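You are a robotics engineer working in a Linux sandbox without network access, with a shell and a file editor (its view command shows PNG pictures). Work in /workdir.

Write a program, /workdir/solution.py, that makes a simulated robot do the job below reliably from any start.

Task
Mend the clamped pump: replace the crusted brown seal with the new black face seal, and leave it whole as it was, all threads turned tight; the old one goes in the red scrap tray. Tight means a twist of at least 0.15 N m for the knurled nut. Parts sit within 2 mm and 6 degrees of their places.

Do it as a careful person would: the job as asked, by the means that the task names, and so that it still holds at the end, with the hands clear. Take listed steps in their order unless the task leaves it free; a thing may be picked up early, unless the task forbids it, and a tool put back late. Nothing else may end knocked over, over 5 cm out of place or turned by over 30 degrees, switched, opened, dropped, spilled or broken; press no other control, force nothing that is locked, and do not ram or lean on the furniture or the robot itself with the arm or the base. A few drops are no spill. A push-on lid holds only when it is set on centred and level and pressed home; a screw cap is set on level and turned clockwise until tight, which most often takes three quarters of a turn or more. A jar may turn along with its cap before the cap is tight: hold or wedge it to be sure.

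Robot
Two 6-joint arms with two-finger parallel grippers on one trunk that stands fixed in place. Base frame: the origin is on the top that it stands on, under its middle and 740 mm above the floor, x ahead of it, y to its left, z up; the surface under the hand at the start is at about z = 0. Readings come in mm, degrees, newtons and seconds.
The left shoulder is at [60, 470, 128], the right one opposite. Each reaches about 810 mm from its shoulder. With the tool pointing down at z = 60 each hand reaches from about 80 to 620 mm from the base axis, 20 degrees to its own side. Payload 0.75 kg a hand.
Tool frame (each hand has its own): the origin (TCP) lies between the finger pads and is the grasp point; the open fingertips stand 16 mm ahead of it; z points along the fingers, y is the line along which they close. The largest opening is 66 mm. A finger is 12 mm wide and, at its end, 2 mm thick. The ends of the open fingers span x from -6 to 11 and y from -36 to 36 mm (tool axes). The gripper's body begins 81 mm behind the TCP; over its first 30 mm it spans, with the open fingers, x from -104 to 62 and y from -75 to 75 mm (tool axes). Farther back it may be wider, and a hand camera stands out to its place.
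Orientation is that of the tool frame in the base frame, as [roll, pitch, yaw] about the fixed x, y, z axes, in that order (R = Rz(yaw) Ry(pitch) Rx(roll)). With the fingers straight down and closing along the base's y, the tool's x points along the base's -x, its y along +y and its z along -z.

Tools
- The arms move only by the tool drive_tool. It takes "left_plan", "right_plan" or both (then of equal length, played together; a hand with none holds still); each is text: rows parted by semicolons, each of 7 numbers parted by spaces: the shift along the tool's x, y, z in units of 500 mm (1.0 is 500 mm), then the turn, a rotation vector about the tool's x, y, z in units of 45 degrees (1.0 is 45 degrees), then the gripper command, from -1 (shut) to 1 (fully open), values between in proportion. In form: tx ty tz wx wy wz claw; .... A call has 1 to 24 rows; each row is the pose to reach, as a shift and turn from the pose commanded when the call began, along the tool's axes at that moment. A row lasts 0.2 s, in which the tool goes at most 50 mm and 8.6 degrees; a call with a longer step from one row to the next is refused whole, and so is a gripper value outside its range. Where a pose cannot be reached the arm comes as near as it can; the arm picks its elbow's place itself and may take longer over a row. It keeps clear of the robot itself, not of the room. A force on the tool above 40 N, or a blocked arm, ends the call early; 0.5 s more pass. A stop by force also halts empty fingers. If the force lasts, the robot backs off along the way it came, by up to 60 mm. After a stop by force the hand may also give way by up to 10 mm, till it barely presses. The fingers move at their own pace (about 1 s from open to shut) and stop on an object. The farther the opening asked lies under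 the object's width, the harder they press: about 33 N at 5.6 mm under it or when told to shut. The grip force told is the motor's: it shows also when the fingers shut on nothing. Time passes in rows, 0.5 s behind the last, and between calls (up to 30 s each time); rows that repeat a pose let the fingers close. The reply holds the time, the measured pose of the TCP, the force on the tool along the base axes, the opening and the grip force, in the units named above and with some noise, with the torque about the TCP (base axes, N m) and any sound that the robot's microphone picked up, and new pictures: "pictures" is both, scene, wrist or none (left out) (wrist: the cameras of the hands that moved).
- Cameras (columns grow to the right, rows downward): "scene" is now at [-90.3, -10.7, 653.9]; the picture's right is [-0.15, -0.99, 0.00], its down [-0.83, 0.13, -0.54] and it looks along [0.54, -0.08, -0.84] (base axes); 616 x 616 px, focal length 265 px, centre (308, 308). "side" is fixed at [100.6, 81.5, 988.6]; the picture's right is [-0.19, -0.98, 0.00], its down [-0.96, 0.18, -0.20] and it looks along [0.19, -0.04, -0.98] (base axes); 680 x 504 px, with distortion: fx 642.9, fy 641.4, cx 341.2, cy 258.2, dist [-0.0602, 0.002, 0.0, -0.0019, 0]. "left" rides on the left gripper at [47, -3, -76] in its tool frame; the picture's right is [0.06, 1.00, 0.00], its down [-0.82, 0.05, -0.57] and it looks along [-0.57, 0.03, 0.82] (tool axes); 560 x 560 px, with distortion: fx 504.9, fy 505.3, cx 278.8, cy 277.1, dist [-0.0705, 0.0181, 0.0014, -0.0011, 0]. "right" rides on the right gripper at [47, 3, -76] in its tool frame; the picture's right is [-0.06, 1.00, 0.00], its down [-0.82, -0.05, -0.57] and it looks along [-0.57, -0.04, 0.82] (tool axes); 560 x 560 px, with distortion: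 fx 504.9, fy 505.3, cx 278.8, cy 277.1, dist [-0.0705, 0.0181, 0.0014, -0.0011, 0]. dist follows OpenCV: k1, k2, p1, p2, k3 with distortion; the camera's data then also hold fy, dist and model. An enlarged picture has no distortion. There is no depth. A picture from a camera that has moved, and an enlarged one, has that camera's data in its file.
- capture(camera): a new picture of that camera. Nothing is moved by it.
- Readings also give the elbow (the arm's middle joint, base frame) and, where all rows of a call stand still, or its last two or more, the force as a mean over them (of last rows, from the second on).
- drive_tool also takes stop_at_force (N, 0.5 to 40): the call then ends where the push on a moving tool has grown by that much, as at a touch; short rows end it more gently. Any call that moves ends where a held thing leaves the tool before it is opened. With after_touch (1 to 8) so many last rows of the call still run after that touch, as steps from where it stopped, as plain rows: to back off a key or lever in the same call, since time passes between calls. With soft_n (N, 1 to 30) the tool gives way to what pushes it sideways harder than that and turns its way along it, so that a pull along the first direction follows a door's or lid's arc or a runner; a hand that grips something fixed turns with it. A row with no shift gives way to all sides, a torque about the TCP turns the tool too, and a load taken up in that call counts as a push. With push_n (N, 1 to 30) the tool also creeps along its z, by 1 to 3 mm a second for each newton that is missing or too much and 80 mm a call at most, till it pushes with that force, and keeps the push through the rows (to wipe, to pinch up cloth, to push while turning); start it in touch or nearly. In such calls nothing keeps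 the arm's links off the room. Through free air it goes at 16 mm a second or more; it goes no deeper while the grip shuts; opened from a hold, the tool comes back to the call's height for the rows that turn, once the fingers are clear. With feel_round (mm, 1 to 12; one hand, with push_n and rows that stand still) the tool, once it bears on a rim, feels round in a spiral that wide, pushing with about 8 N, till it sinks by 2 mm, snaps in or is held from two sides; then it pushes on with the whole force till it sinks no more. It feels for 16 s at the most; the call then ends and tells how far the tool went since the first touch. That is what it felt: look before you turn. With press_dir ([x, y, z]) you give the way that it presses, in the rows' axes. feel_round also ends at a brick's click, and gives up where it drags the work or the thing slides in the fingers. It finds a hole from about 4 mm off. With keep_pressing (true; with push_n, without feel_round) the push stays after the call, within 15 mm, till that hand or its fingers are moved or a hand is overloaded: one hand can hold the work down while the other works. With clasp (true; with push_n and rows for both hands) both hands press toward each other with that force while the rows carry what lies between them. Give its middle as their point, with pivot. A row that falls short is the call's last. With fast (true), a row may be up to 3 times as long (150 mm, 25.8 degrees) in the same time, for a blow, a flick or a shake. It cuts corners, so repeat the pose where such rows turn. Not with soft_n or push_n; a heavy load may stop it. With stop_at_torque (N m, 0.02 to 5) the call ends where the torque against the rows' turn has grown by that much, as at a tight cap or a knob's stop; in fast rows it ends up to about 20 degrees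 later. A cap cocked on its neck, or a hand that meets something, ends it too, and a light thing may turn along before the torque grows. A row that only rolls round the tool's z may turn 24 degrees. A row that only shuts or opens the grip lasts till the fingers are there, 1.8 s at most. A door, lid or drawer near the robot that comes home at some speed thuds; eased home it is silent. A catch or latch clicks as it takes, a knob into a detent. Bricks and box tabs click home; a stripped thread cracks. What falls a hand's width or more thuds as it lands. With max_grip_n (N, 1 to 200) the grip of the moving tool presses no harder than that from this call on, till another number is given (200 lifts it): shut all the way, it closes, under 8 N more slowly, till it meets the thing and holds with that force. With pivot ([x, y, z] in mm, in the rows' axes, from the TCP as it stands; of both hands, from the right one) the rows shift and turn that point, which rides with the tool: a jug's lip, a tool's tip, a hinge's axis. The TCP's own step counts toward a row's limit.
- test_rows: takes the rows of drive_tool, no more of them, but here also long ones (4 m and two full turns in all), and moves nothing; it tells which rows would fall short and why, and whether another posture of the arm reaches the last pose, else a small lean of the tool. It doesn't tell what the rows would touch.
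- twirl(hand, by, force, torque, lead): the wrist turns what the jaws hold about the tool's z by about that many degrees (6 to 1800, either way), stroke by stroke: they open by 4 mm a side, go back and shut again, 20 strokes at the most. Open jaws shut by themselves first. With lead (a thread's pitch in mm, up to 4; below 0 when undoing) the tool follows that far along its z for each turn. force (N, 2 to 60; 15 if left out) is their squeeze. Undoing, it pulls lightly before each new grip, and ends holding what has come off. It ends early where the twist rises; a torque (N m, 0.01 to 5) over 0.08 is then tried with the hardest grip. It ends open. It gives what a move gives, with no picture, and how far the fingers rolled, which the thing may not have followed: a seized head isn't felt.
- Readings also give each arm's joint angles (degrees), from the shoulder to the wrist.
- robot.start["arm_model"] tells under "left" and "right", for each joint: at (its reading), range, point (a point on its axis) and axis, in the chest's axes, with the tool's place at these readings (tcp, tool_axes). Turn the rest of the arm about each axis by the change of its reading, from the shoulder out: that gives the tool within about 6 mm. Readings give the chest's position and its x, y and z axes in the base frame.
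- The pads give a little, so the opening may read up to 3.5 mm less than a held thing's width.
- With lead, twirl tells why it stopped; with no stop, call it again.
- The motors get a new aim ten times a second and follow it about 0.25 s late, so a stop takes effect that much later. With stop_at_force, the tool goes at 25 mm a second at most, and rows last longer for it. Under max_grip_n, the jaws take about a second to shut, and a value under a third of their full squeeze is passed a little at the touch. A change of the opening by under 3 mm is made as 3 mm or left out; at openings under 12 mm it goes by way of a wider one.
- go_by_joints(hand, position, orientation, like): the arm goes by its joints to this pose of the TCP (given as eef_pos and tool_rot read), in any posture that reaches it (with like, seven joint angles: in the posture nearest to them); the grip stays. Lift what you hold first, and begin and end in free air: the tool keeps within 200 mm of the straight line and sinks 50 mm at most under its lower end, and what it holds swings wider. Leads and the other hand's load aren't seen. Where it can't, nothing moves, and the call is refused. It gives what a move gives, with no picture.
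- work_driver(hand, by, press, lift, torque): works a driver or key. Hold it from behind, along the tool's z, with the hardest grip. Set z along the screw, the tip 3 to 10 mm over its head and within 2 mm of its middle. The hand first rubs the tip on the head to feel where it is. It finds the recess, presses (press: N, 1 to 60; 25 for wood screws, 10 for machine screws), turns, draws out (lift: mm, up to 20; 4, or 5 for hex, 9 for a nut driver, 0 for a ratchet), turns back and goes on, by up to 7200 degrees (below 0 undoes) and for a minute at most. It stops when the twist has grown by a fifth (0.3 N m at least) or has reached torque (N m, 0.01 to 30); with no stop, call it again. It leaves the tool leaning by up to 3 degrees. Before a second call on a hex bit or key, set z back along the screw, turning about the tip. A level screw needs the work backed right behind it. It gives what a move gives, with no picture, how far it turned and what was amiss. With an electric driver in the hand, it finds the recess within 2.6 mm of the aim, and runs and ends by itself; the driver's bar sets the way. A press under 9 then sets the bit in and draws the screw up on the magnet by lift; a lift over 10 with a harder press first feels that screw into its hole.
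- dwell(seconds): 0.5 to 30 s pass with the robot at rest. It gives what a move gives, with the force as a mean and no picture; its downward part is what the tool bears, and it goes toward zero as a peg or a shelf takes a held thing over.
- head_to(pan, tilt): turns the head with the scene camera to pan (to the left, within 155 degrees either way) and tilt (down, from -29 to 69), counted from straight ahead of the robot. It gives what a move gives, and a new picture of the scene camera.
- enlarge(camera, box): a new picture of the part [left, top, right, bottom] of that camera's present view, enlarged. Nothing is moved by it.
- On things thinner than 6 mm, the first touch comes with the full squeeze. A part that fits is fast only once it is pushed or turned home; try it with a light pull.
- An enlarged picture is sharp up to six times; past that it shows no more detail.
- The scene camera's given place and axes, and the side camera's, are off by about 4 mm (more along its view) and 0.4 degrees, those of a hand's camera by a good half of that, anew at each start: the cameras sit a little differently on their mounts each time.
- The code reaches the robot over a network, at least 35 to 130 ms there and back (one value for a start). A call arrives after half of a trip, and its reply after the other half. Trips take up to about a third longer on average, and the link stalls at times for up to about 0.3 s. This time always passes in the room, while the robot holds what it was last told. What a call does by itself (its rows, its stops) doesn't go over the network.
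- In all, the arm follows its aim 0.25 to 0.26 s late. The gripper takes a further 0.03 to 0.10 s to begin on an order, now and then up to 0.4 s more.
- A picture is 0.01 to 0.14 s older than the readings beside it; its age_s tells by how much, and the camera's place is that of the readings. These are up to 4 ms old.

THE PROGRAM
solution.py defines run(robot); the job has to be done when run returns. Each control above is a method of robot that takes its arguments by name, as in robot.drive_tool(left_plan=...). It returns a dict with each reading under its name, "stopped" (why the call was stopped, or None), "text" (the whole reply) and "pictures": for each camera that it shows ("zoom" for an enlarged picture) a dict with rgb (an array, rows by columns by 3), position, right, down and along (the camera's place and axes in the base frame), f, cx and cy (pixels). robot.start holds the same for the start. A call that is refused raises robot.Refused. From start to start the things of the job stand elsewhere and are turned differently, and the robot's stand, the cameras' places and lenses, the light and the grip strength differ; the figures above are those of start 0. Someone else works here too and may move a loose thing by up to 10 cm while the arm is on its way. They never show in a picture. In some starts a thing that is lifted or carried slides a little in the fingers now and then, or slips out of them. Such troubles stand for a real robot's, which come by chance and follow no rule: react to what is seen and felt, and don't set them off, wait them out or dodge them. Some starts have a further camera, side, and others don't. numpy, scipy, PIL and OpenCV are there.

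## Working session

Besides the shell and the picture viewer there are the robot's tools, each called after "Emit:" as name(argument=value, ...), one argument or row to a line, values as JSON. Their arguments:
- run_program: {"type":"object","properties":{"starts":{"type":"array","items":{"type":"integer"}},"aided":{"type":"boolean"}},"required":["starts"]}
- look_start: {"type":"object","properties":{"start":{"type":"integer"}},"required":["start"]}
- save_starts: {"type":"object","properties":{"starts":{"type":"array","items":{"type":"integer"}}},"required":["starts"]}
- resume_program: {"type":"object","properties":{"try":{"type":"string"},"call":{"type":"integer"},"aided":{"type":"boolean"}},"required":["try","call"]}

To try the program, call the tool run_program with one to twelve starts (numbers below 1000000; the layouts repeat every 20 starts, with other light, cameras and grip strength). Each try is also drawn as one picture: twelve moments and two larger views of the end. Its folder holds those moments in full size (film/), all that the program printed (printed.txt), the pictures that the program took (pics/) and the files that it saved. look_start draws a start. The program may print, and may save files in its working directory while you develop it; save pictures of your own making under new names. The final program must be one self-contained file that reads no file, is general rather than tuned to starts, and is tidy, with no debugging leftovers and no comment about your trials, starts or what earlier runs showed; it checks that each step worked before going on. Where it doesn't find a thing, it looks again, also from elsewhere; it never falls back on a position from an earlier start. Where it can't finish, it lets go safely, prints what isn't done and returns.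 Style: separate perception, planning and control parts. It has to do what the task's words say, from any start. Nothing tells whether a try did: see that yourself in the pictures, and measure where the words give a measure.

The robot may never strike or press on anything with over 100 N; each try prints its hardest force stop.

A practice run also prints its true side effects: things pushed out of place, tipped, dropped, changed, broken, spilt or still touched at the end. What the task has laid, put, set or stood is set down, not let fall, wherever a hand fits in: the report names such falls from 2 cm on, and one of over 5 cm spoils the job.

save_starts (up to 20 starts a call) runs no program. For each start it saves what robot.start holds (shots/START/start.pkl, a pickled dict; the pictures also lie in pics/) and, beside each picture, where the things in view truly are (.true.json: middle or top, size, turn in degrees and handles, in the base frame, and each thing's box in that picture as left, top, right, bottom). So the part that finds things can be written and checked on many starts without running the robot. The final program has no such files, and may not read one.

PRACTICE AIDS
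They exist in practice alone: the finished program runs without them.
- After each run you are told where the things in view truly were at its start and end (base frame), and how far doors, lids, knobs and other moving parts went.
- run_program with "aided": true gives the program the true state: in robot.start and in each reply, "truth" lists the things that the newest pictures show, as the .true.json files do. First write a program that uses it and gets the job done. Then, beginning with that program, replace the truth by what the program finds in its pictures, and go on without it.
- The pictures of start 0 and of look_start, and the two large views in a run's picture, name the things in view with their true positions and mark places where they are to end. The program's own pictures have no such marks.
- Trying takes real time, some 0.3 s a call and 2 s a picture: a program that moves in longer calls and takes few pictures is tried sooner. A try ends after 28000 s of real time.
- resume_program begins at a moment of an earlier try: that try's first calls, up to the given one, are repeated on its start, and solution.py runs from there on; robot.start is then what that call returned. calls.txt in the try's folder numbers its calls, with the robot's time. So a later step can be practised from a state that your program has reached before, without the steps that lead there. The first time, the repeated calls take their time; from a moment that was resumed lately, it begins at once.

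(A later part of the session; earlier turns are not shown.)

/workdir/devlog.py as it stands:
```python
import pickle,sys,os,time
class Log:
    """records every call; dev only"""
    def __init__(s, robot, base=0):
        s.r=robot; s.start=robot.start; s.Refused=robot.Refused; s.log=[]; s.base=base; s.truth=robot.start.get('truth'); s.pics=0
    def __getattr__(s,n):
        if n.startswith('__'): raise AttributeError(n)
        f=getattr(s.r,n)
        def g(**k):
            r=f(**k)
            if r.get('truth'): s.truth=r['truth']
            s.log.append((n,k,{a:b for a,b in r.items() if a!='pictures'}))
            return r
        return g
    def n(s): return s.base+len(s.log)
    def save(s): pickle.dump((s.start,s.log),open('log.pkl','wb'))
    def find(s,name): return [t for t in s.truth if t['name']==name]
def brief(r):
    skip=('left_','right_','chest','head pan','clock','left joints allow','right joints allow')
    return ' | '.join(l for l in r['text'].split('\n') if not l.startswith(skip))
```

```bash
        part = arm.part
        self.travel(arm, shifted(goal, 22 * Z) @ inverse(arm.held), 20)
        self.watch.regard(arm)
        arm.move(shifted(goal, 8 * Z) @ inverse(arm.held), step=5)
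        if arm.lower(goal @ inverse(arm.held)) > 10:
            raise Trouble(f"something is in the way of the {part.name}")
        self.release(arm)
        self.watch.locate(arm, part, 12)

    def line_up(self, arm, goal):
        """Bring the held part exactly to a pose over the pump, by sight of both."""
        for _ in range(5):
            self.watch.fix(arm, self.watch.regard(arm))
            tool, foot = goal @ inverse(arm.held), arm.held[:3, 3]
            if arm.is_at(tool, 0.45, 1.5, foot):
                return
            arm.settle(tool, 0.3, 1.0, foot)

    def insert(self, arm, goal):
        """Put the held part over its shaft or studs, and send it home."""
        part, kind = arm.part, arm.part.kind

        def tool(height):
            return shifted(goal, height * Z) @ inverse(arm.held)

        self.travel(arm, tool(kind.gates[0] + 10), 20)
        self.watch.fix(arm, self.watch.regard(arm))
        for _ in range(4):
            for gate in kind.gates:
                arm.move(tool(gate), step=4)
                self.line_up(arm, shifted(goal, gate * Z))
            if arm.lower(tool(0)) < kind.gates[-1] - 5.5:
                break
            arm.move(tool(kind.gates[0] + 4), step=5, learn=False)
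        else:
            raise Trouble(f"the {part.name} doesn't go on")
        part.mounted = True
        snapped = any(arm.press(force) for force in np.arange(6, kind.push + 1, 4))
        self.release(arm)
        offset = self.watch.locate(arm, part, 6)
        if offset[2] > (7.5 if kind is NUT else 3) or math.hypot(*offset[:2]) > 2 or kind.snaps and not snapped:
            raise Trouble(f"the {part.name} is not home")

    def recover(self):
        """After trouble: see what has become of a held part, and leave both hands empty and clear."""
        for arm in self.arms.values():
            part = arm.part
            if not arm.parked:
                self.planner.tried.append(arm.pose())
            if part and arm.width() < 0.5 * part.kind.width:
                arm.part, part.lost, part.mounted = None, True, False
            elif part and part.mounted:
                self.release(arm)
            elif part:
                self.put_aside(arm)
            if arm.opening < 20:
                arm.grip(32)

    def put_aside(self, arm):
        part = arm.part
        part.frame = arm.pose() @ arm.held
        goal = self.planner.resting_place(arm.side, part, inverse(arm.held))
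        self.travel(arm, shifted(goal, 15 * Z) @ inverse(arm.held), 20)
        arm.lower(goal @ inverse(arm.held))
        self.release(arm)
        part.lost = True


# ======================================================================
# Control: turning the nuts
# ======================================================================

class Wrench:
    """A hand over a nut that is on its stud."""

    END = 155.0      # a stroke goes from this roll of the hand to the opposite one
    THREAD = 4.7     # how high a nut stands when it is free
    SEATED = 0.12    # the twist by which a nut is felt to meet the housing

    def __init__(self, hands, nut):
        self.watch, self.nut = hands.watch, nut
        self.arm = arm = hands.take(hands.planner.turner(nut))
        arm.opening = NUT.opening
        outward = nut.frame[:3, 3] - arm.chain.shoulder
        hands.travel(arm, self.tool(18, math.degrees(math.atan2(outward[1], outward[0]))))
        self.watch.locate(arm, nut, 6)

    def tool(self, lift=0.0, azimuth=None):
        azimuth = yaw_of(self.arm.pose()) - 180 if azimuth is None else azimuth
        return shifted(stance((0, 0, FINGER_TIP), azimuth), self.nut.frame[:3, 3] + (NUT.band[0] + lift) * Z)

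    def gauge(self, roll):
        """Roll the open hand to the start of a stroke; tells how high the nut stands."""
        self.arm.roll_to(roll)
        return self.watch.locate(self.arm, self.nut, 6)[2]

    def take_hold(self, force):
        tool = self.tool()
        self.arm.move(tool, step=6)
        self.arm.settle(tool, 0.8, 1.2)
        if abs(self.arm.grip(0, force) - NUT.width) > 2.5:
            raise Trouble(f"the fingers don't hold the {self.nut.name} as they should")

    def leave(self):
        self.arm.move(shifted(self.arm.pose(), 18 * Z), step=6)

    def undo(self):
        """Turn the nut till it stands loose on the end of its stud."""
        before = np.inf
        for _ in range(14):
            height = self.gauge(self.END)
            self.take_hold(200 if height < 0.8 or height < before + 0.2 < 3 else 20)
            self.arm.roll_to(-self.END)
            self.arm.grip(NUT.opening)
            if min(height, before) > self.THREAD - 1.1 and np.isfinite(before):
                return self.leave()
            before = height
        raise Trouble(f"the {self.nut.name} doesn't come undone")

    def run_down(self):
        """Turn the nut till it meets the housing."""
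        met = False
        for _ in range(16):
            height = self.gauge(-self.END)
            if met and height < 1.3:
                return self.leave()
            self.take_hold(20)
            self.arm.press(2)
            met = self.arm.roll_to(self.END, 22 if height > 1.8 else 10, stop_at_torque=self.SEATED)
            self.arm.relax()
            self.arm.grip(NUT.opening)
        raise Trouble(f"the {self.nut.name} doesn't run down")

    def tighten(self, torque):
        """Turn the seated nut in small steps till it resists with this twist."""
        for _ in range(4):
            self.gauge(-60)
            self.take_hold(200)
            tight = False
            while not tight and self.arm.rolled() < 60 and self.arm.width() > NUT.width - 1.8:
                self.arm.drive([self.arm.aim @ upright(0, 0, 0, 8)] * 3)
                tight = self.arm.twist() >= torque
            self.arm.relax()
            self.arm.grip(NUT.opening)
            if tight:
                return self.leave()
        raise Trouble(f"the {self.nut.name} doesn't get tight")


E
cat > src/j_job.py <<'E'
from i_skills import *
# ======================================================================
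# The job
# ======================================================================

class Job:
    TRIES = 5

    def __init__(self, robot):
        link, self.scene = Link(robot), Scene()
        self.watch = Watch(link, self.scene)
        self.hands = Hands(link, self.scene, self.watch)
        self.planner = self.hands.planner

    def steps(self):
        scene = self.scene
        first, second = scene.nuts
        return [("find the pump, the new seal and the tray", self.begin),
                *[(f"take off the {nut.name}", partial(self.take_off, nut)) for nut in scene.nuts],
                ("take off the housing", partial(self.take_off, scene.housing)),
                ("take off the impeller", partial(self.take_off, scene.impeller)),
                ("put the old seal in the scrap tray", self.scrap),
                *[(f"put on the {part.name}", partial(self.put_on, part))
                  for part in (scene.new_seal, scene.impeller, scene.housing, first, second)],
                (f"tighten the {second.name} half way", partial(self.tighten, second, 0.2)),
                *[(f"tighten the {nut.name}", partial(self.tighten, nut, 0.28)) for nut in scene.nuts],
                ("check the pump and the tray", self.check)]

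    def persist(self, step):
        """Do a step, again if it doesn't work."""
        for attempt in range(self.TRIES):
            try:
                self.hands.recover() if attempt else self.planner.tried.clear()
                return step()
            except Trouble as trouble:
                print(f"  {trouble}")
        raise Trouble("it didn't work in several tries")

    def give_up(self):
        for action in (self.hands.recover, self.hands.park):
            try:
                action()
            except Trouble as trouble:
                print(f"  {trouble}")

    def review(self, part):
        """Clear the view, look the table over, and make sure of a part's place."""
        self.hands.park()
        self.watch.survey()
        if part.lost:
            raise Trouble(f"the {part.name} is not in sight")

    def begin(self):
        for arm in self.hands.arms.values():
            arm.anchor()
        self.watch.turn_head()
        self.review(self.scene.new_seal)

    def carry(self, part, plan, put):
        """Bring a part where the plan leads, by way of the table if it takes that, and put it there."""
        for _ in range(4):
            self.review(part)
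            transfer = plan()
            if not np.isfinite(transfer.cost):
                raise Trouble(f"there is no way to carry the {part.name}")
            arm = self.hands.take(transfer.side)
            self.hands.pick(arm, part, transfer.grasp)
            if transfer.final:
                return put(arm, transfer.goal)
            self.hands.set_down(arm, transfer.goal)
        raise Trouble(f"the {part.name} doesn't get to its place")

    def take_off(self, part):
        if part.kind is NUT and part.mounted:
            Wrench(self.hands, part).undo()
        self.carry(part, lambda: self.planner.to_table(part, self.hands.arms), self.hands.set_down)

    def scrap(self):
        seal = self.scene.old_seal
        self.carry(seal, lambda: self.planner.to_place(seal, shifted(self.scene.tray, TRAY_FLOOR * Z), False),
                   self.hands.set_down)

    def put_on(self, part):
        seat = self.scene.pump @ part.seat
        self.carry(part, lambda: self.planner.to_place(part, seat, True), self.hands.insert)
        if part.kind is NUT:
            Wrench(self.hands, part).run_down()

    def tighten(self, nut, torque):
        Wrench(self.hands, nut).tighten(torque)

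    def check(self):
        self.review(self.scene.old_seal)


def run(robot):
    job = Job(robot)
    steps = job.steps()
    for index, (what, step) in enumerate(steps):
        try:
            job.persist(step)
        except Trouble as trouble:
            job.give_up()
            print(f"Could not {what}: {trouble}.")
            print("Not done: " + "; ".join(name for name, _ in steps[index:]) + ".")
            return
    print("The pump is mended.")
E
python3 - <<'E'
p='src/a_geometry.py'; s=open(p).read()
s=s.replace("cached_property, lru_cache","cached_property, lru_cache, partial"); open(p,'w').write(s)
p='src/e_scene.py'; s=open(p).read()
s=s.replace('''    def tinted(''','''    def shows(self, points):
        """Whether there is something about where a thing with this skin should be."""
        return (self.covered(points, 10) & ~self.bare).sum() > 0.55 * self.covered(points, 1).sum()

    def tinted(''')
s=s.replace('''class Overview:''','''def grounded(frame, shape, eye, floor=0.0):
    """The pose slid along the line of sight till the shape rests at this height."""
    ray = frame[:3, 3] - eye[:3, 3]
    return shifted(frame, ray * (floor - apply(frame, shape.skin)[:, 2].min()) / ray[2])


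class Overview:''')
s=s.replace('''    def known(self''','''    def in_tray(self, frame):
        return (abs((inverse(self.tray) @ frame)[:2, 3]) < (52, 42)).all()

    def floor(self, frame):
        """The height of what a loose thing at this pose lies on."""
        on_plate = (abs((inverse(self.pump) @ frame)[:2, 3]) < (52, 75)).all()
        return TRAY_FLOOR if self.in_tray(frame) else 5.3 if on_plate else 0.0

    def known(self''')
open(p,'w').write(s)
p='src/f_planning.py'; s=open(p).read()
s=s.replace('''    def lookout(''','''    def resting_place(self, side, part, grasp):
        """The nearest pose on the table for a part that is held already."""
        turns = np.array([levelled(part.frame) @ upright(0, 0, 0, azimuth) for azimuth in AZIMUTHS])
        for point in self.spots(part, part.frame[:3, 3]):
            turns[:, :3, 3] = point
            cost = self.costs(side, turns @ grasp, 20, part.kind.opening, [part])[0]
            if cost.min() < 6:
                return turns[cost.argmin()]
        raise Trouble(f"there is no place for the {part.name}")

    def lookout(''')
open(p,'w').write(s)
p='src/h_watch.py'; s=open(p).read()
f='''def levelled(frame, height=0.0):
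    return upright(frame[0, 3], frame[1, 3], height, yaw_of(frame))


'''
s=s.replace(f,''); open(p,'w').write(s)
p='src/a_geometry.py'; s=open(p).read()
s=s.replace("def tilt_of(",f+"def tilt_of("); open(p,'w').write(s)
E
cat > build.sh <<'E'
#!/bin/bash
# build.sh [dev]
cd /workdir; cat src/[a-j]_*.py | grep -v '^from [a-j]_[a-z]* import \*$' > solution.py
[ "$1" = dev ] && cat devtail.py >> solution.py
python3 -m py_compile solution.py && wc -l solution.py
E
chmod +x build.sh
cat > devtail.py <<'E'


# ---------------- dev logging
import sys, pickle, time, traceback
sys.path.insert(0, '/workdir')
from devlog import Log, brief
np.set_printoptions(precision=2, suppress=True, linewidth=200)
_D = {'fits': []}
def note(*a):
    r = _D['robot']; print(r.n(), round(_D['job'].watch.link.readings.get('clock', 0)), *a, file=_D['file'], flush=True)
def _wrap(cls, name, after=None, before=None):
    f = getattr(cls, name)
    def g(*a, **k):
        if before: before(*a, **k)
        r = f(*a, **k)
        if after: after(r, *a, **k)
        return r
    setattr(cls, name, g)
def _pic(r, link, *a, **k): r.n = _D['robot'].n() - 1
_wrap(Link, 'picture', _pic)
def _call(r, link, c, **k):
    b = brief(r) if c not in ('capture', 'enlarge', 'head_to') else ''
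    if b.strip(): note('   TEXT', c, b[:200])
_wrap(Link, 'call', _call)
_match = match
def match(view, shape, guesses, radius, slack, others=()):
    f = _match(view, shape, guesses, radius, slack, others)
    name = {id(NUT.shape): 'nut', id(HOUSING.shape): 'housing', id(IMPELLER.shape): 'impeller', id(OLD_SEAL.shape): 'old', id(NEW_SEAL.shape): 'new', id(TRAY): 'tray'}.get(id(shape), 'body' if len(shape.cylinders) > 6 else 'open')
    who = sys._getframe(1).f_code.co_name
    _D['fits'].append(dict(n=getattr(view, 'n', -1), name=name, who=who, frame=f.frame, share=f.share, count=f.count, eye=view.eye.copy(), guess=guesses[0],
                           screens=[(len(s.points), fr) for s, fr in view.screens], state=[(p.name, p.mounted, p.lost, p.frame) for p in _D['job'].scene.parts], pump=_D['job'].scene.pump,
                           cams={s: (a.camera, a.width()) for s, a in _D['job'].hands.arms.items()}))
    note('     ', who, name, round(f.share, 2), f.count, difference(view.eye @ f.frame, guesses[0]))
    return f
def _step(job, step):
    note('STEP', getattr(step, 'func', step).__name__, [getattr(a, 'name', a) for a in getattr(step, 'args', ())])
_wrap(Job, 'persist', before=_step)
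_wrap(Trouble, '__init__', before=lambda s, m='': note('TROUBLE', m))
def _plan(t, pl, part, *a, **k):
    if t.side: note(' plan', part.name, t.side, round(t.cost, 1), 'final' if t.final else 'relay', 'from', part.frame[:3, 3], 'to', t.goal[:3, 3], 'az', round(wrap(yaw_of(part.frame @ t.grasp) - 180)), round(wrap(yaw_of(t.goal @ t.grasp) - 180)), 'tilt', round(180 - tilt_of(t.grasp)))
_wrap(Planner, 'to_table', _plan); _wrap(Planner, 'to_place', _plan)
_wrap(Watch, 'check_fingers', lambda f, w, arm: note('  fingers', arm.side, round(f.share, 2), difference(arm.camera @ f.frame, np.eye(4))))
_wrap(Arm, 'lower', lambda h, arm, goal: note('  lower', round(h, 1), difference(arm.pose(), goal), arm.reading('force')))
_wrap(Arm, 'press', lambda s, arm, force: force > 2 and note('  press', force, arm.pose()[:3, 3], round(180 - tilt_of(arm.pose()), 1), arm.reading('force')))
_wrap(Arm, 'grip', lambda w, arm, opening, force=200: opening == 0 and note('  grip', w, arm.reading('grasp_force'), round(arm.rolled())))
_wrap(Arm, 'twist', lambda t, arm: note('  twist', round(t, 2), round(arm.rolled()), arm.width()))
_wrap(Watch, 'regard', lambda v, w, arm: note('  held', arm.held[:3, 3]))
_wrap(Wrench, 'gauge', lambda h, w, roll: note('  gauge', round(h, 2)))
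_wrap(Hands, 'travel', lambda r, h, arm, goal, *a: note('  at', arm.side, goal[:3, 3].round(), difference(arm.pose(), goal)[:3].round(1)))
_wrap(Hands, 'calibrate', lambda r, h, arm: note('  errors', arm.side, arm.chain.errors))
_init = Job.__init__
def _job(self, robot): _init(self, robot); _D['job'] = self
Job.__init__ = _job
_run = run
def run(robot):
    _D['robot'] = robot = Log(robot); _D['file'] = open('notes.txt', 'w'); t = time.time()
    try: _run(robot)
    finally:
        robot.save(); pickle.dump(_D['fits'], open('fits.pkl', 'wb')); print('real', round(time.time() - t), 'cpu', round(time.process_time()), 'calls', robot.n())
E
./build.sh dev; grep -n "^[0-9]" runs/020_start20/calls.txt | head -20
cat > t3.py <<'E'
from dev import *
from j_job import *
import json
for s in range(20,30):
    d=f'runs/020_start{s}/pics/'; zs=sorted(glob.glob(d+'*zoom.png')); vs=[load(f) for f in sorted(glob.glob(d+'*scene.png'))[-1:]+zs[:2]]
    start=pickle.load(open(f'runs/020_start{s}/log.pkl','rb'))[0]
    tr={t['name']:t for t in pickle.load(open(f'runs/020_start{s}/truth.pkl','rb'))}
    o=Overview(vs); sc=Scene(); sc.place_pump(o.pump_guesses()[0]); sc.tray=o.tray_guesses()[0]
    sc.new_seal.frame=upright(*tr['black face seal']['centre'][:2]); sc.new_seal.lost=False; sc.note_clutter(o)
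    ch={k:Chain(start,k) for k in ('left','right')}; P=Planner(sc,ch); t0=time.time()
    print('==',s,sc.pump[:2,3].round(),[P.turner(n) for n in sc.nuts],[round(P.lookout(k,apply(sc.pump,60*Z),d,50)[1],1) for k in ch for d in (150,110)])
    def do(part,t,mounted):
        if not t.side or not np.isfinite(t.cost): print('  NONE',part.name); return
        c=ch[t.side]; g=part.kind.gates[0]
        a=c.posture(shifted(part.frame@t.grasp,(g+6 if part.mounted else 15)*Z)); b=c.posture(shifted(t.goal@t.grasp,(g+10 if mounted else 22)*Z))
        skin=np.vstack([hand_skin(20),apply(inverse(t.grasp),part.kind.shape.skin)])
        f,l=P.route(t.side,a,b,skin,[part])
        print(f'  {part.name:9}',t.side[0],round(t.cost,1),'' if t.final else 'RELAY',(t.goal[:2,3]-sc.pump[:2,3]).round(),'tilt',round(180-tilt_of(t.grasp)),'q6',a[5].round(),b[5].round(),'z',[round(c.pose_at(q)[2,3]-16) for q in (a,f,l,b)])
        part.frame=t.goal; part.mounted=mounted and t.final
        return t.final
    for p in sc.parts[:4]: do(p,P.to_table(p,ch),False)
    while do(sc.old_seal,P.to_place(sc.old_seal,shifted(sc.tray,4*Z),False),False)==False: pass
    while do(sc.new_seal,P.to_place(sc.new_seal,sc.pump@sc.new_seal.seat,True),True)==False: pass
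    for p in sc.parts[3::-1]:
        t=P.to_place(p,sc.pump@p.seat,True); p.frame=t.goal; p.mounted=True; print('   back',t.side[0],round(t.cost,1),t.final,end='')
    print('  t',round(time.time()-t0,1))
E
python3 t3.py
```

```text
1728 solution.py
1:1 0.8 s go_by_joints
2:2 4.7 s drive_tool
3:3 4.8 s capture
4:4 5.7 s go_by_joints
5:5 9.9 s drive_tool
6:6 10.1 s capture
7:7 11.2 s head_to
8:8 11.3 s enlarge
9:9 11.4 s enlarge
10:10 11.6 s enlarge
== 20 [338.   6.] ['left', 'right'] [np.float64(1.0), np.float64(2.5), np.float64(1.0), np.float64(2.5)]
  left nut  l 3.4  [ 22. 154.] tilt 0 q6 -19.0 16.0 z [135, 159, 50, 26]
  right nut r 4.2  [-138.  -86.] tilt 8 q6 -19.0 -23.0 z [136, 160, 27, 27]
  housing   l 5.6  [-138.   14.] tilt 16 q6 -1.0 -3.0 z [159, 195, 89, 65]
  impeller  l 4.9  [-98. 114.] tilt 8 q6 15.0 21.0 z [123, 147, 60, 36]
  old seal  r 2.2  [ -38. -128.] tilt 16 q6 -0.0 3.0 z [112, 136, 125, 29]
  new seal  l 4.9  [0. 0.] tilt 16 q6 -50.0 -37.0 z [18, 126, 140, 116]
   back l 1.1 True   back l 2.2 True   back r 0.6 True   back l 0.6 True  t 9.0
== 21 [333. -50.] ['right', 'right'] [np.float64(1.8), np.float64(2.9), np.float64(0.3), np.float64(2.5)]
  left nut  r 4.5  [-113.   90.] tilt 8 q6 -1.0 31.0 z [136, 160, 27, 27]
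  right nut r 2.7  [  67. -130.] tilt 0 q6 -7.0 -5.0 z [135, 159, 38, 26]
  housing   r 4.4  [-153.  -10.] tilt 8 q6 -4.0 -2.0 z [159, 183, 89, 65]
  impeller  r 4.0  [   7. -150.] tilt 0 q6 26.0 29.0 z [122, 146, 132, 36]
  old seal  r 0.5  [ -58. -283.] tilt 0 q6 -49.0 -42.0 z [111, 159, 28, 28]
  new seal  r 2.9  [0. 0.] tilt 16 q6 -18.0 -58.0 z [18, 42, 176, 116]
   back r 0.2 True   back r 0.5 True   back r 0.0 True   back r 1.5 True  t 18.6
== 22 [289.  99.] ['left', 'left'] [np.float64(0.0), np.float64(2.5), np.float64(2.3), np.float64(4.5)]
  left nut  l 3.2  [ -9. 161.] tilt 0 q6 -4.0 28.0 z [135, 147, 62, 26]
  right nut l 2.7  [ -69. -119.] tilt 0 q6 -13.0 -33.0 z [135, 159, 38, 26]
  housing   l 3.7  [-149.    1.] tilt 0 q6 -1.0 3.0 z [158, 182, 88, 64]
  impeller  l 3.8  [-109.  101.] tilt 0 q6 -16.0 -24.0 z [122, 146, 47, 35]
  old seal  r 6.4  [ -59. -279.] tilt 24 q6 -10.0 -63.0 z [112, 172, 29, 29]
  new seal  l 0.1  [0. 0.] tilt 0 q6 7.0 14.0 z [17, 17, 163, 115]
   back l 0.1 True   back l 0.0 True   back l 0.2 True   back l 0.3 True  t 2.7
== 23 [331. 152.] ['left', 'left'] [np.float64(0.0), np.float64(2.5), np.float64(4.1), np.float64(inf)]
  left nut  l 2.9  [ 29. 148.] tilt 0 q6 -29.0 -1.0 z [135, 159, 50, 26]
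  right nut l 2.6  [ -31. -132.] tilt 0 q6 -21.0 -43.0 z [135, 159, 38, 26]
  housing   l 4.2  [-151.  -72.] tilt 0 q6 5.0 -2.0 z [158, 218, 64, 64]
  impeller  l 3.0  [-111.   28.] tilt 0 q6 -25.0 -29.0 z [122, 146, 59, 35]
  old seal  l 6.2  [ -60. -280.] tilt 24 q6 -40.0 -27.0 z [112, 148, 29, 29]
  new seal  l 0.2  [0. 0.] tilt 0 q6 4.0 5.0 z [18, 18, 127, 115]
   back l 0.1 True   back l 0.1 True   back l 0.3 True   back l 0.3 True  t 1.7
== 24 [285. -50.] ['right', 'right'] [np.float64(1.0), np.float64(2.6), np.float64(0.3), np.float64(2.6)]
  left nut  l 3.9  [-85. 110.] tilt 8 q6 -43.0 -56.0 z [136, 160, 63, 27]
  right nut r 3.0  [  35. -150.] tilt 0 q6 -16.0 16.0 z [135, 159, 50, 26]
  housing   r 3.7  [-145.  -10.] tilt 0 q6 2.0 4.0 z [158, 182, 88, 64]
  impeller  r 3.7  [ -85. -110.] tilt 0 q6 -28.0 -39.0 z [122, 194, 35, 35]
  old seal  r 0.2  [ -59. -278.] tilt 0 q6 -13.0 -4.0 z [111, 159, 28, 28]
  new seal  l 2.5  [0. 0.] tilt 16 q6 15.0 -10.0 z [18, 30, 200, 116]
   back r 0.3 True   back r 0.0 True   back r 0.3 True   back l 1.2 True  t 13.3
== 25 [189.   1.] ['left', 'right'] [np.float64(0.3), np.float64(2.7), np.float64(0.3), np.float64(2.7)]
  left nut  l 3.3  [-89. 119.] tilt 0 q6 -46.0 -51.0 z [135, 159, 50, 26]
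  right nut r 3.2  [  11. -161.] tilt 0 q6 -2.0 35.0 z [135, 171, 38, 26]
  housing   r 4.7  [-109. -141.] tilt 0 q6 -1.0 -3.0 z [158, 206, 64, 64]
  impeller  l 4.4  [-29. 139.] tilt 0 q6 -45.0 -76.0 z [122, 146, 131, 35]
  old seal  r 1.0  [ -59. -283.] tilt 8 q6 -29.0 -16.0 z [111, 135, 64, 28]
  new seal  l 1.9  [0. 0.] tilt 0 q6 -118.0 -45.0 z [18, 41, 175, 115]
   back l 0.9 True   back r 0.2 True   back r 0.4 True   back l 0.4 True  t 3.3
== 26 [235.  52.] ['left', 'left'] [np.float64(0.0), np.float64(2.6), np.float64(1.0), np.float64(2.7)]
  left nut  l 3.1  [ 65. 128.] tilt 0 q6 -40.0 5.0 z [135, 171, 26, 26]
  right nut l 3.2  [-95. -92.] tilt 0 q6 -50.0 -54.0 z [135, 159, 38, 26]
  housing   l 4.3  [-35. 168.] tilt 0 q6 7.0 1.0 z [158, 170, 160, 64]
  impeller  l 2.9  [-115.    8.] tilt 0 q6 7.0 7.0 z [122, 146, 59, 35]
  old seal  r 1.4  [ -60. -280.] tilt 8 q6 12.0 6.0 z [112, 136, 65, 29]
  new seal  l 0.2  [0. 0.] tilt 0 q6 4.0 7.0 z [17, 41, 127, 115]
   back l 0.0 True   back l 0.0 True   back l 0.6 True   back l 0.4 True  t 3.2
== 27 [237.   3.] ['left', 'right'] [np.float64(0.3), np.float64(2.6), np.float64(0.3), np.float64(2.7)]
  left nut  l 3.2  [  3. 157.] tilt 0 q6 7.0 45.0 z [135, 159, 50, 26]
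  right nut r 2.8  [  43. -143.] tilt 0 q6 8.0 26.0 z [135, 159, 50, 26]
  housing   l 5.0  [-137.  117.] tilt 8 q6 -7.0 -8.0 z [159, 195, 65, 65]
  impeller  l 3.0  [-117.   -3.] tilt 0 q6 -6.0 -7.0 z [122, 158, 35, 35]
  old seal  r 0.3  [ -61. -276.] tilt 0 q6 -5.0 -1.0 z [111, 135, 64, 28]
  new seal  l 1.4  [0. 0.] tilt 0 q6 -69.0 -36.0 z [17, 41, 163, 115]
   back l 0.1 True   back l 0.5 True   back r 0.2 True   back l 0.4 True  t 4.5
== 28 [284. 150.] ['left', 'left'] [np.float64(0.0), np.float64(2.3), np.float64(4.0), np.float64(inf)]
  left nut  l 2.9  [ 16. 150.] tilt 0 q6 -9.0 20.0 z [135, 171, 38, 26]
  right nut l 2.7  [  36. -130.] tilt 0 q6 -46.0 -15.0 z [135, 159, 26, 26]
  housing   l 3.7  [-144.   10.] tilt 0 q6 -5.0 0.0 z [158, 182, 88, 64]
  impeller  l 3.2  [-104.  -70.] tilt 0 q6 -5.0 -2.0 z [122, 134, 83, 36]
  old seal  l 4.9  [ -60. -281.] tilt 16 q6 -6.0 -0.0 z [112, 136, 41, 29]
  new seal  l 2.5  [0. 0.] tilt 8 q6 113.0 -4.0 z [17, 89, 127, 115]
   back l 0.0 True   back l 0.0 True   back l 0.4 True   back l 0.2 True  t 2.0
== 29 [335. 152.] ['left', 'left'] [np.float64(0.0), np.float64(2.5), np.float64(4.1), np.float64(inf)]
  left nut  l 2.8  [ 25. 148.] tilt 0 q6 -15.0 14.0 z [135, 159, 50, 26]
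  right nut l 2.7  [ -35. -132.] tilt 0 q6 -22.0 -43.0 z [135, 159, 38, 26]
  housing   l 4.1  [-155.  -52.] tilt 0 q6 4.0 -3.0 z [158, 206, 76, 64]
  impeller  l 3.1  [-115.   48.] tilt 0 q6 4.0 -1.0 z [122, 146, 59, 35]
  old seal  l 6.5  [ -61. -281.] tilt 24 q6 -41.0 -27.0 z [112, 148, 29, 29]
  new seal  l 0.1  [0. 0.] tilt 0 q6 4.0 4.0 z [18, 18, 127, 115]
   back l 0.0 True   back l 0.1 True   back l 0.3 True   back l 0.2 True  t 1.7
```

```bash
cd /workdir; wc -l src/*.py devtail.py; sed -i "s/r.n = _D\['robot'\].n() - 1/r.n = _D['robot'].n()/" devtail.py; ./build.sh dev
```

```text
   86 src/a_geometry.py
  123 src/b_shapes.py
  168 src/c_parts.py
  184 src/d_fitting.py
  144 src/e_scene.py
  277 src/f_planning.py
  216 src/g_arm.py
  126 src/h_watch.py
  247 src/i_skills.py
  107 src/j_job.py
   59 devtail.py
 1737 total
1728 solution.py
```

Emit:
run_program(
  starts=[31],
)

```text
start 31: the program ran to its end; ended at 605 s after 373 calls; force stops 0; side effects: none; picture: runs/021_start31/film.png
truly, at the start (base frame, mm): black face seal middle [188.0, 148.0, 6.0], turned 140.0 degrees; pump housing middle [322.0, 50.0, 105.0], turned -90.0 degrees; pump impeller middle [335.0, 50.0, 96.0], turned -90.0 degrees; knurled nut middle [335.0, 96.0, 118.0], turned -90.0 degrees; knurled nut middle [335.0, 4.0, 118.0], turned -90.0 degrees; scrap top [275.0, -230.0, 4.0], turned -90.0 degrees; leaflet middle [511.0, -13.0, 133.0], turned -95.0 degrees; red scrap tray middle [275.0, -230.0, 14.0], turned -90.0 degrees
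truly, at the end (base frame, mm): black face seal middle [335.0, 50.0, 80.0], turned 154.0 degrees; pump housing middle [193.0, 77.0, 23.0], turned 5.0 degrees; pump impeller middle [335.0, 50.0, 96.0], turned -90.0 degrees; knurled nut middle [333.0, 215.0, 6.0], turned -121.0 degrees; knurled nut middle [233.0, -45.0, 6.0], turned -135.0 degrees; crusted brown seal middle [280.0, -229.0, 10.0], turned -121.0 degrees; scrap top [276.0, -230.0, 4.0], turned -90.0 degrees; red scrap tray middle [276.0, -230.0, 14.0], turned -90.0 degrees
  the housing doesn't show well in the hand
  the left arm stopped: stopped in row 10 (left hand): the held thing left the tool; the commanded pose is now the measured one
  the housing is not in sight
  the housing is not in sight
  the housing is not in sight
Could not put on the housing: it didn't work in several tries.
Not done: put on the housing; put on the left nut; put on the right nut; tighten the right nut half way; tighten the left nut; tighten the right nut; check the pump and the tray.
real 468 cpu 20 calls 373
```

```bash
cd /workdir; cut -c1-150 runs/021_start31/notes.txt | grep -v "grip \|  at " | awk 'NR<42 || NR>95' | head -190
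```

```text
0 0 STEP begin []
8 12       find_pump body 0.87 842 [-1.3   0.21  1.62  0.03 -0.26  3.32]
9 12       find_part new 0.9 192 [-0.29 -0.15  1.47 -0.09 -0.59 -0.02]
9 12 STEP take_off ['left nut']
12 17   fingers left 0.97 [-0.19  1.4  -0.13 -0.04 -0.11  0.22]
15 20   fingers left 0.98 [-0.35  1.4   0.22 -0.05 -0.1   0.25]
17 24       fix body 0.87 441 [-0.7   0.1  -1.64  1.   -1.2  12.37]
19 29       fix body 0.76 458 [-0.39  1.73 -1.16  0.28  0.01  0.1 ]
19 29   errors left [-0.6  -0.02 -0.24  1.68 -0.2  -0.92  5.22  4.93  0.59]
21 34       fix body 0.78 338 [ 0.8  -0.82  0.63 -0.    0.   -0.07]
21 34       locate nut 0.88 119 [ 0.09 -0.05 -0.62  0.46  1.32  0.15]
23 36       fix body 0.73 192 [-0.86 -0.96  0.57 -0.46  0.16 -0.28]
23 36       locate nut 0.91 123 [ 0.11  0.15  0.03  0.71 -0.06 -0.01]
23 36   gauge 0.03
29 48       fix body 0.78 164 [-0.24  0.43  0.16  0.03  0.08 -0.18]
29 48       locate nut 0.92 124 [ 0.14  0.19  0.55  0.17 -0.18  0.01]
29 48   gauge 0.58
36 61       fix body 0.78 173 [0.42 0.05 0.05 0.06 0.   0.21]
36 61       locate nut 0.93 126 [ 0.07  0.06  0.78 -0.06 -0.22 -0.04]
36 61   gauge 1.36
42 73       fix body 0.78 167 [-0.7  -0.05 -0.    0.04  0.   -0.22]
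42 73       locate nut 0.93 125 [ 0.1   0.04  0.68 -0.38 -0.08  0.01]
42 73   gauge 2.03
48 85       fix body 0.81 191 [ 0.28 -0.04 -0.19  0.01  0.03  0.13]
48 85       locate nut 0.9 122 [ 0.24  0.06  0.78 -0.32 -0.27  0.02]
48 85   gauge 2.81
54 96       fix body 0.8 183 [-0.2  -0.13 -0.12 -0.02  0.01 -0.15]
54 96       locate nut 0.96 129 [ 0.21  0.05  0.65 -0.48  0.06 -0.05]
54 96   gauge 3.46
60 108       fix body 0.83 201 [ 0.46 -0.    0.13  0.01 -0.07  0.12]
60 108       locate nut 0.93 125 [ 0.11  0.18  0.65  0.38  0.02 -0.03]
60 108   gauge 4.11
66 120       fix body 0.79 180 [-0.54 -0.01  0.3  -0.02  0.07 -0.41]
66 120       locate nut 0.94 127 [ 0.35  0.07  0.85 -0.09 -0.27  0.03]
66 120   gauge 4.96
75 138  plan left nut left 3.2 final from [341.23  99.4  116.96] to [340. 220.   0.] az -60 -30 tilt 0
77 144       fix body 0.82 368 [ 0.97  0.76 -0.57  0.4  -0.13  0.4 ]
77 144       locate nut 0.87 118 [ 0.08 -0.16 -0.69  0.04 -0.21  0.17]
79 146       fix body 0.81 357 [ 0.07 -0.3  -0.28  0.09 -0.03  0.02]
79 146       locate nut 0.76 103 [ 0.01  0.    0.24  0.27 -0.47  0.05]
83 151       regard nut 0.8 82 [ 0.02  0.03  0.    0.67 -0.99 -0.04]
216 380       locate housing 0.86 280 [ 0.04  0.31 -0.21  0.29  0.22 -0.5 ]
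216 380 STEP take_off ['impeller']
219 385  plan impeller left 4.3 final from [341.44  53.4   86.  ] to [260. 180.   0.] az -105 -105 tilt 0
222 392       fix open 0.94 331 [ 0.19 -0.45 -0.16 -0.27 -0.1  -0.04]
222 392       locate impeller 0.91 250 [-0.    0.2   0.9   0.23 -0.84 -0.  ]
224 394       fix open 0.93 300 [ 0.4  -0.3  -0.05 -0.21 -0.03  0.05]
224 394       locate impeller 0.86 217 [0.06 0.24 1.07 0.5  0.   0.32]
228 401    TEXT drive_tool heard: pop
229 401       regard impeller 0.78 134 [-0.32 -1.07 -0.81 -0.26 -0.54  0.68]
229 401   held [ 1.23  0.17 30.49]
231 406       regard impeller 0.9 157 [ 0.16  1.18  1.79  0.05 -0.26 -0.2 ]
231 406   held [ 2.41 -0.01 28.71]
235 414   lower 0.8 [ 0.58 -0.68  0.81 -0.22 -0.14  0.15] [-1.2, 1.2, 14.9]
239 418       locate impeller 0.89 227 [ 0.14 -0.24 -0.2   0.07 -0.45 -0.13]
239 418 STEP scrap []
243 424  plan old seal right 5.0 final from [341.44  53.4   74.  ] to [ 281.14 -226.81    4.  ] az 60 30 tilt 16
246 428   fingers right 1.0 [-0.18 -0.36  2.06 -0.04  0.    0.03]
249 431   fingers right 0.99 [-0.31 -0.35  2.35 -0.03 -0.03  0.01]
251 436       fix open 0.87 490 [-9.16  3.44  4.07  2.13  1.22  9.13]
253 439       fix open 0.87 501 [-0.29 -0.8  -0.13  0.01  0.03  0.05]
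253 439   errors right [-0.02  0.2   0.12 -0.96  0.64 -3.1   5.27  6.2   0.65]
255 441       fix open 0.85 371 [ 0.17  0.34  0.3   0.19 -0.21  0.09]
255 441       locate old 0.77 151 [-0.18 -0.38  1.76  0.58 -1.18  0.18]
257 443       fix open 0.79 327 [-0.23  0.14 -0.23  0.01 -0.04 -0.04]
257 443       locate old 0.72 138 [-0.17 -0.45  1.42  0.57 -0.49  0.3 ]
267 458       regard old 0.71 112 [ 0.44 -0.42  1.22  0.65 -0.89 -0.01]
267 458   held [ 2.49 -0.01 17.46]
270 465       regard old 0.75 119 [-0.08 -0.07  0.06  0.08  0.05 -0.01]
270 465   held [ 2.57 -0.03 17.37]
274 471   lower 0.2 [ 1.09  1.65  0.25  0.63 -0.73  0.23] [-2.3, -4.1, 12.2]
278 476       locate old 0.76 147 [-0.29 -0.35  1.13 -0.3  -0.26 -0.07]
278 476 STEP put_on ['new seal']
281 480  plan new seal left 0.2 final from [193.42 151.47   0.  ] to [341.44  53.4   74.  ] az -75 -60 tilt 0
283 484       locate new 0.91 186 [ 0.86  1.71  2.12 -1.57 -0.85  0.01]
285 486       locate new 0.94 193 [ 0.03  0.09 -0.59 -1.69 -0.87  0.08]
289 491       regard new 0.96 170 [ 0.33  0.01  0.05 -1.7  -1.14  0.07]
289 491   held [ 2.46  0.05 18.49]
291 496       regard new 0.92 163 [-0.01 -0.1  -0.38 -0.05  0.15  0.06]
291 496   held [ 2.36 -0.   18.87]
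291 496       fix open 0.88 297 [-1.58  1.61 -2.38  0.34  0.35 -0.05]
293 497       regard new 0.93 164 [-0.02  0.03  0.23 -0.09 -0.03  0.06]
293 497   held [ 2.41 -0.01 18.64]
293 497       fix open 0.87 296 [-0.05  0.21  0.46  0.11  0.01 -0.02]
298 503       regard new 0.92 163 [-0.01  0.02  0.02  0.05 -0.04  0.06]
298 503   held [ 2.43 -0.   18.62]
298 503       fix open 0.87 290 [ 0.11  0.2  -0.22  0.01  0.   -0.03]
306 517   lower 2.0 [ 0.13  0.07  1.99 -0.38 -0.35  0.01] [-5.1, 6.4, 1.2]
307 518   press 6 [343.26  50.99  94.51] 1.6 [-1.8, 3.7, 7.6]
308 519   press 10 [343.26  50.99  94.41] 1.6 [3.8, -4.5, 15.7]
309 520   press 14 [343.16  51.1   94.4 ] 1.6 [5.7, -9.4, 20.8]
313 526       fix open 0.89 400 [ 0.08 -0.13 -0.02  0.02 -0.01 -0.01]
313 526       locate new 0.85 174 [-0.11 -0.08  0.5  -1.11 -0.78  0.01]
313 526 STEP put_on ['impeller']
316 530  plan impeller left 0.5 final from [260.41 179.15   0.09] to [341.44  53.4   86.  ] az -105 -105 tilt 0
319 537       locate impeller 0.95 264 [ 0.07 -0.55 -0.04 -0.34 -0.73  0.17]
321 539       locate impeller 0.92 233 [ 0.34  0.2  -0.01 -0.33 -0.78 -0.06]
325 544       regard impeller 0.91 159 [ 0.48  0.3   0.11 -0.26 -1.57  0.28]
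325 544   held [ 2.36  0.26 29.67]
328 550       regard impeller 0.81 140 [-0.04  0.14  0.02  0.77  0.41  0.06]
328 550   held [ 2.49  0.18 29.65]
328 550       fix open 0.95 260 [-0.56 -0.24  0.09 -0.12  0.01  0.08]
330 552       regard impeller 0.79 138 [ 0.04 -0.07 -0.19 -0.02 -0.15  0.09]
330 552   held [ 2.43  0.24 29.84]
330 552       fix open 0.95 270 [ 0.16  0.12 -0.21 -0.03  0.02  0.04]
332 554       regard impeller 0.83 144 [-0.01 -0.    0.06 -0.08  0.05 -0.03]
332 554   held [ 2.43  0.23 29.78]
332 554       fix open 0.92 269 [ 0.1   0.02 -0.   -0.03  0.01 -0.02]
337 562   lower 1.6 [-0.05 -0.05  1.63 -0.56 -0.35  0.05] [2.0, -4.0, 9.0]
338 563   press 6 [341.19  51.35 117.33] 1.3 [1.7, -2.7, 12.4]
339 564    TEXT drive_tool heard: snap
339 564   press 10 [340.98  51.46 116.72] 1.3 [-2.2, 3.4, 10.0]
343 569       fix open 0.93 299 [-0.39 -0.07 -0.06 -0.06  0.02  0.02]
343 569       locate impeller 0.89 233 [ 0.04  0.53  0.21  1.06 -0.41 -0.5 ]
343 569 STEP put_on ['housing']
347 576  plan housing left 0.5 final from [180.4   39.48  -0.16] to [341.44  53.4   74.  ] az -75 -60 tilt 8
349 581       locate housing 0.86 272 [ 0.53  0.47 -0.28  0.21  0.08 -0.09]
351 583       locate housing 0.87 293 [-0.14 -0.01 -0.33  0.2   0.1   0.14]
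355 588       regard housing 0.93 229 [ 0.62  0.02  0.39  0.04 -0.04  0.14]
355 588   held [ 9.05  0.01 57.82]
357 593       regard housing 0.41 98 [ 1.1   4.89 -3.06  0.33 -0.75 -4.86]
357 593 TROUBLE the housing doesn't show well in the hand
358 596    TEXT drive_tool heard: thud | stopped in row 10 (left hand): the held thing left the tool; the commanded pose is now the measured one
359 597 TROUBLE the left arm stopped: stopped in row 10 (left hand): the held thing left the tool; the commanded pose is now the measured one
364 602       find_part housing 0.23 115 [-2.88  5.67 -0.91 -1.78  0.91 97.24]
365 602       find_part housing 0.25 115 [  5.45  10.98  12.81  -0.22  -1.17 112.06]
365 602 TROUBLE the housing is not in sight
368 602       find_part housing 0.24 119 [-2.84  5.78 -1.15 -1.63  0.92 97.27]
369 602       find_part housing 0.25 114 [  5.18  10.84  12.92  -0.41  -1.11 116.84]
369 602 TROUBLE the housing is not in sight
372 602       find_part housing 0.22 112 [-3.08  5.71 -0.66 -1.6   0.86 97.15]
373 602       find_part housing 0.26 117 [  5.12  10.81  12.91  -0.23  -1.21 116.72]
373 602 TROUBLE the housing is not in sight
373 602 TROUBLE it didn't work in several tries
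```

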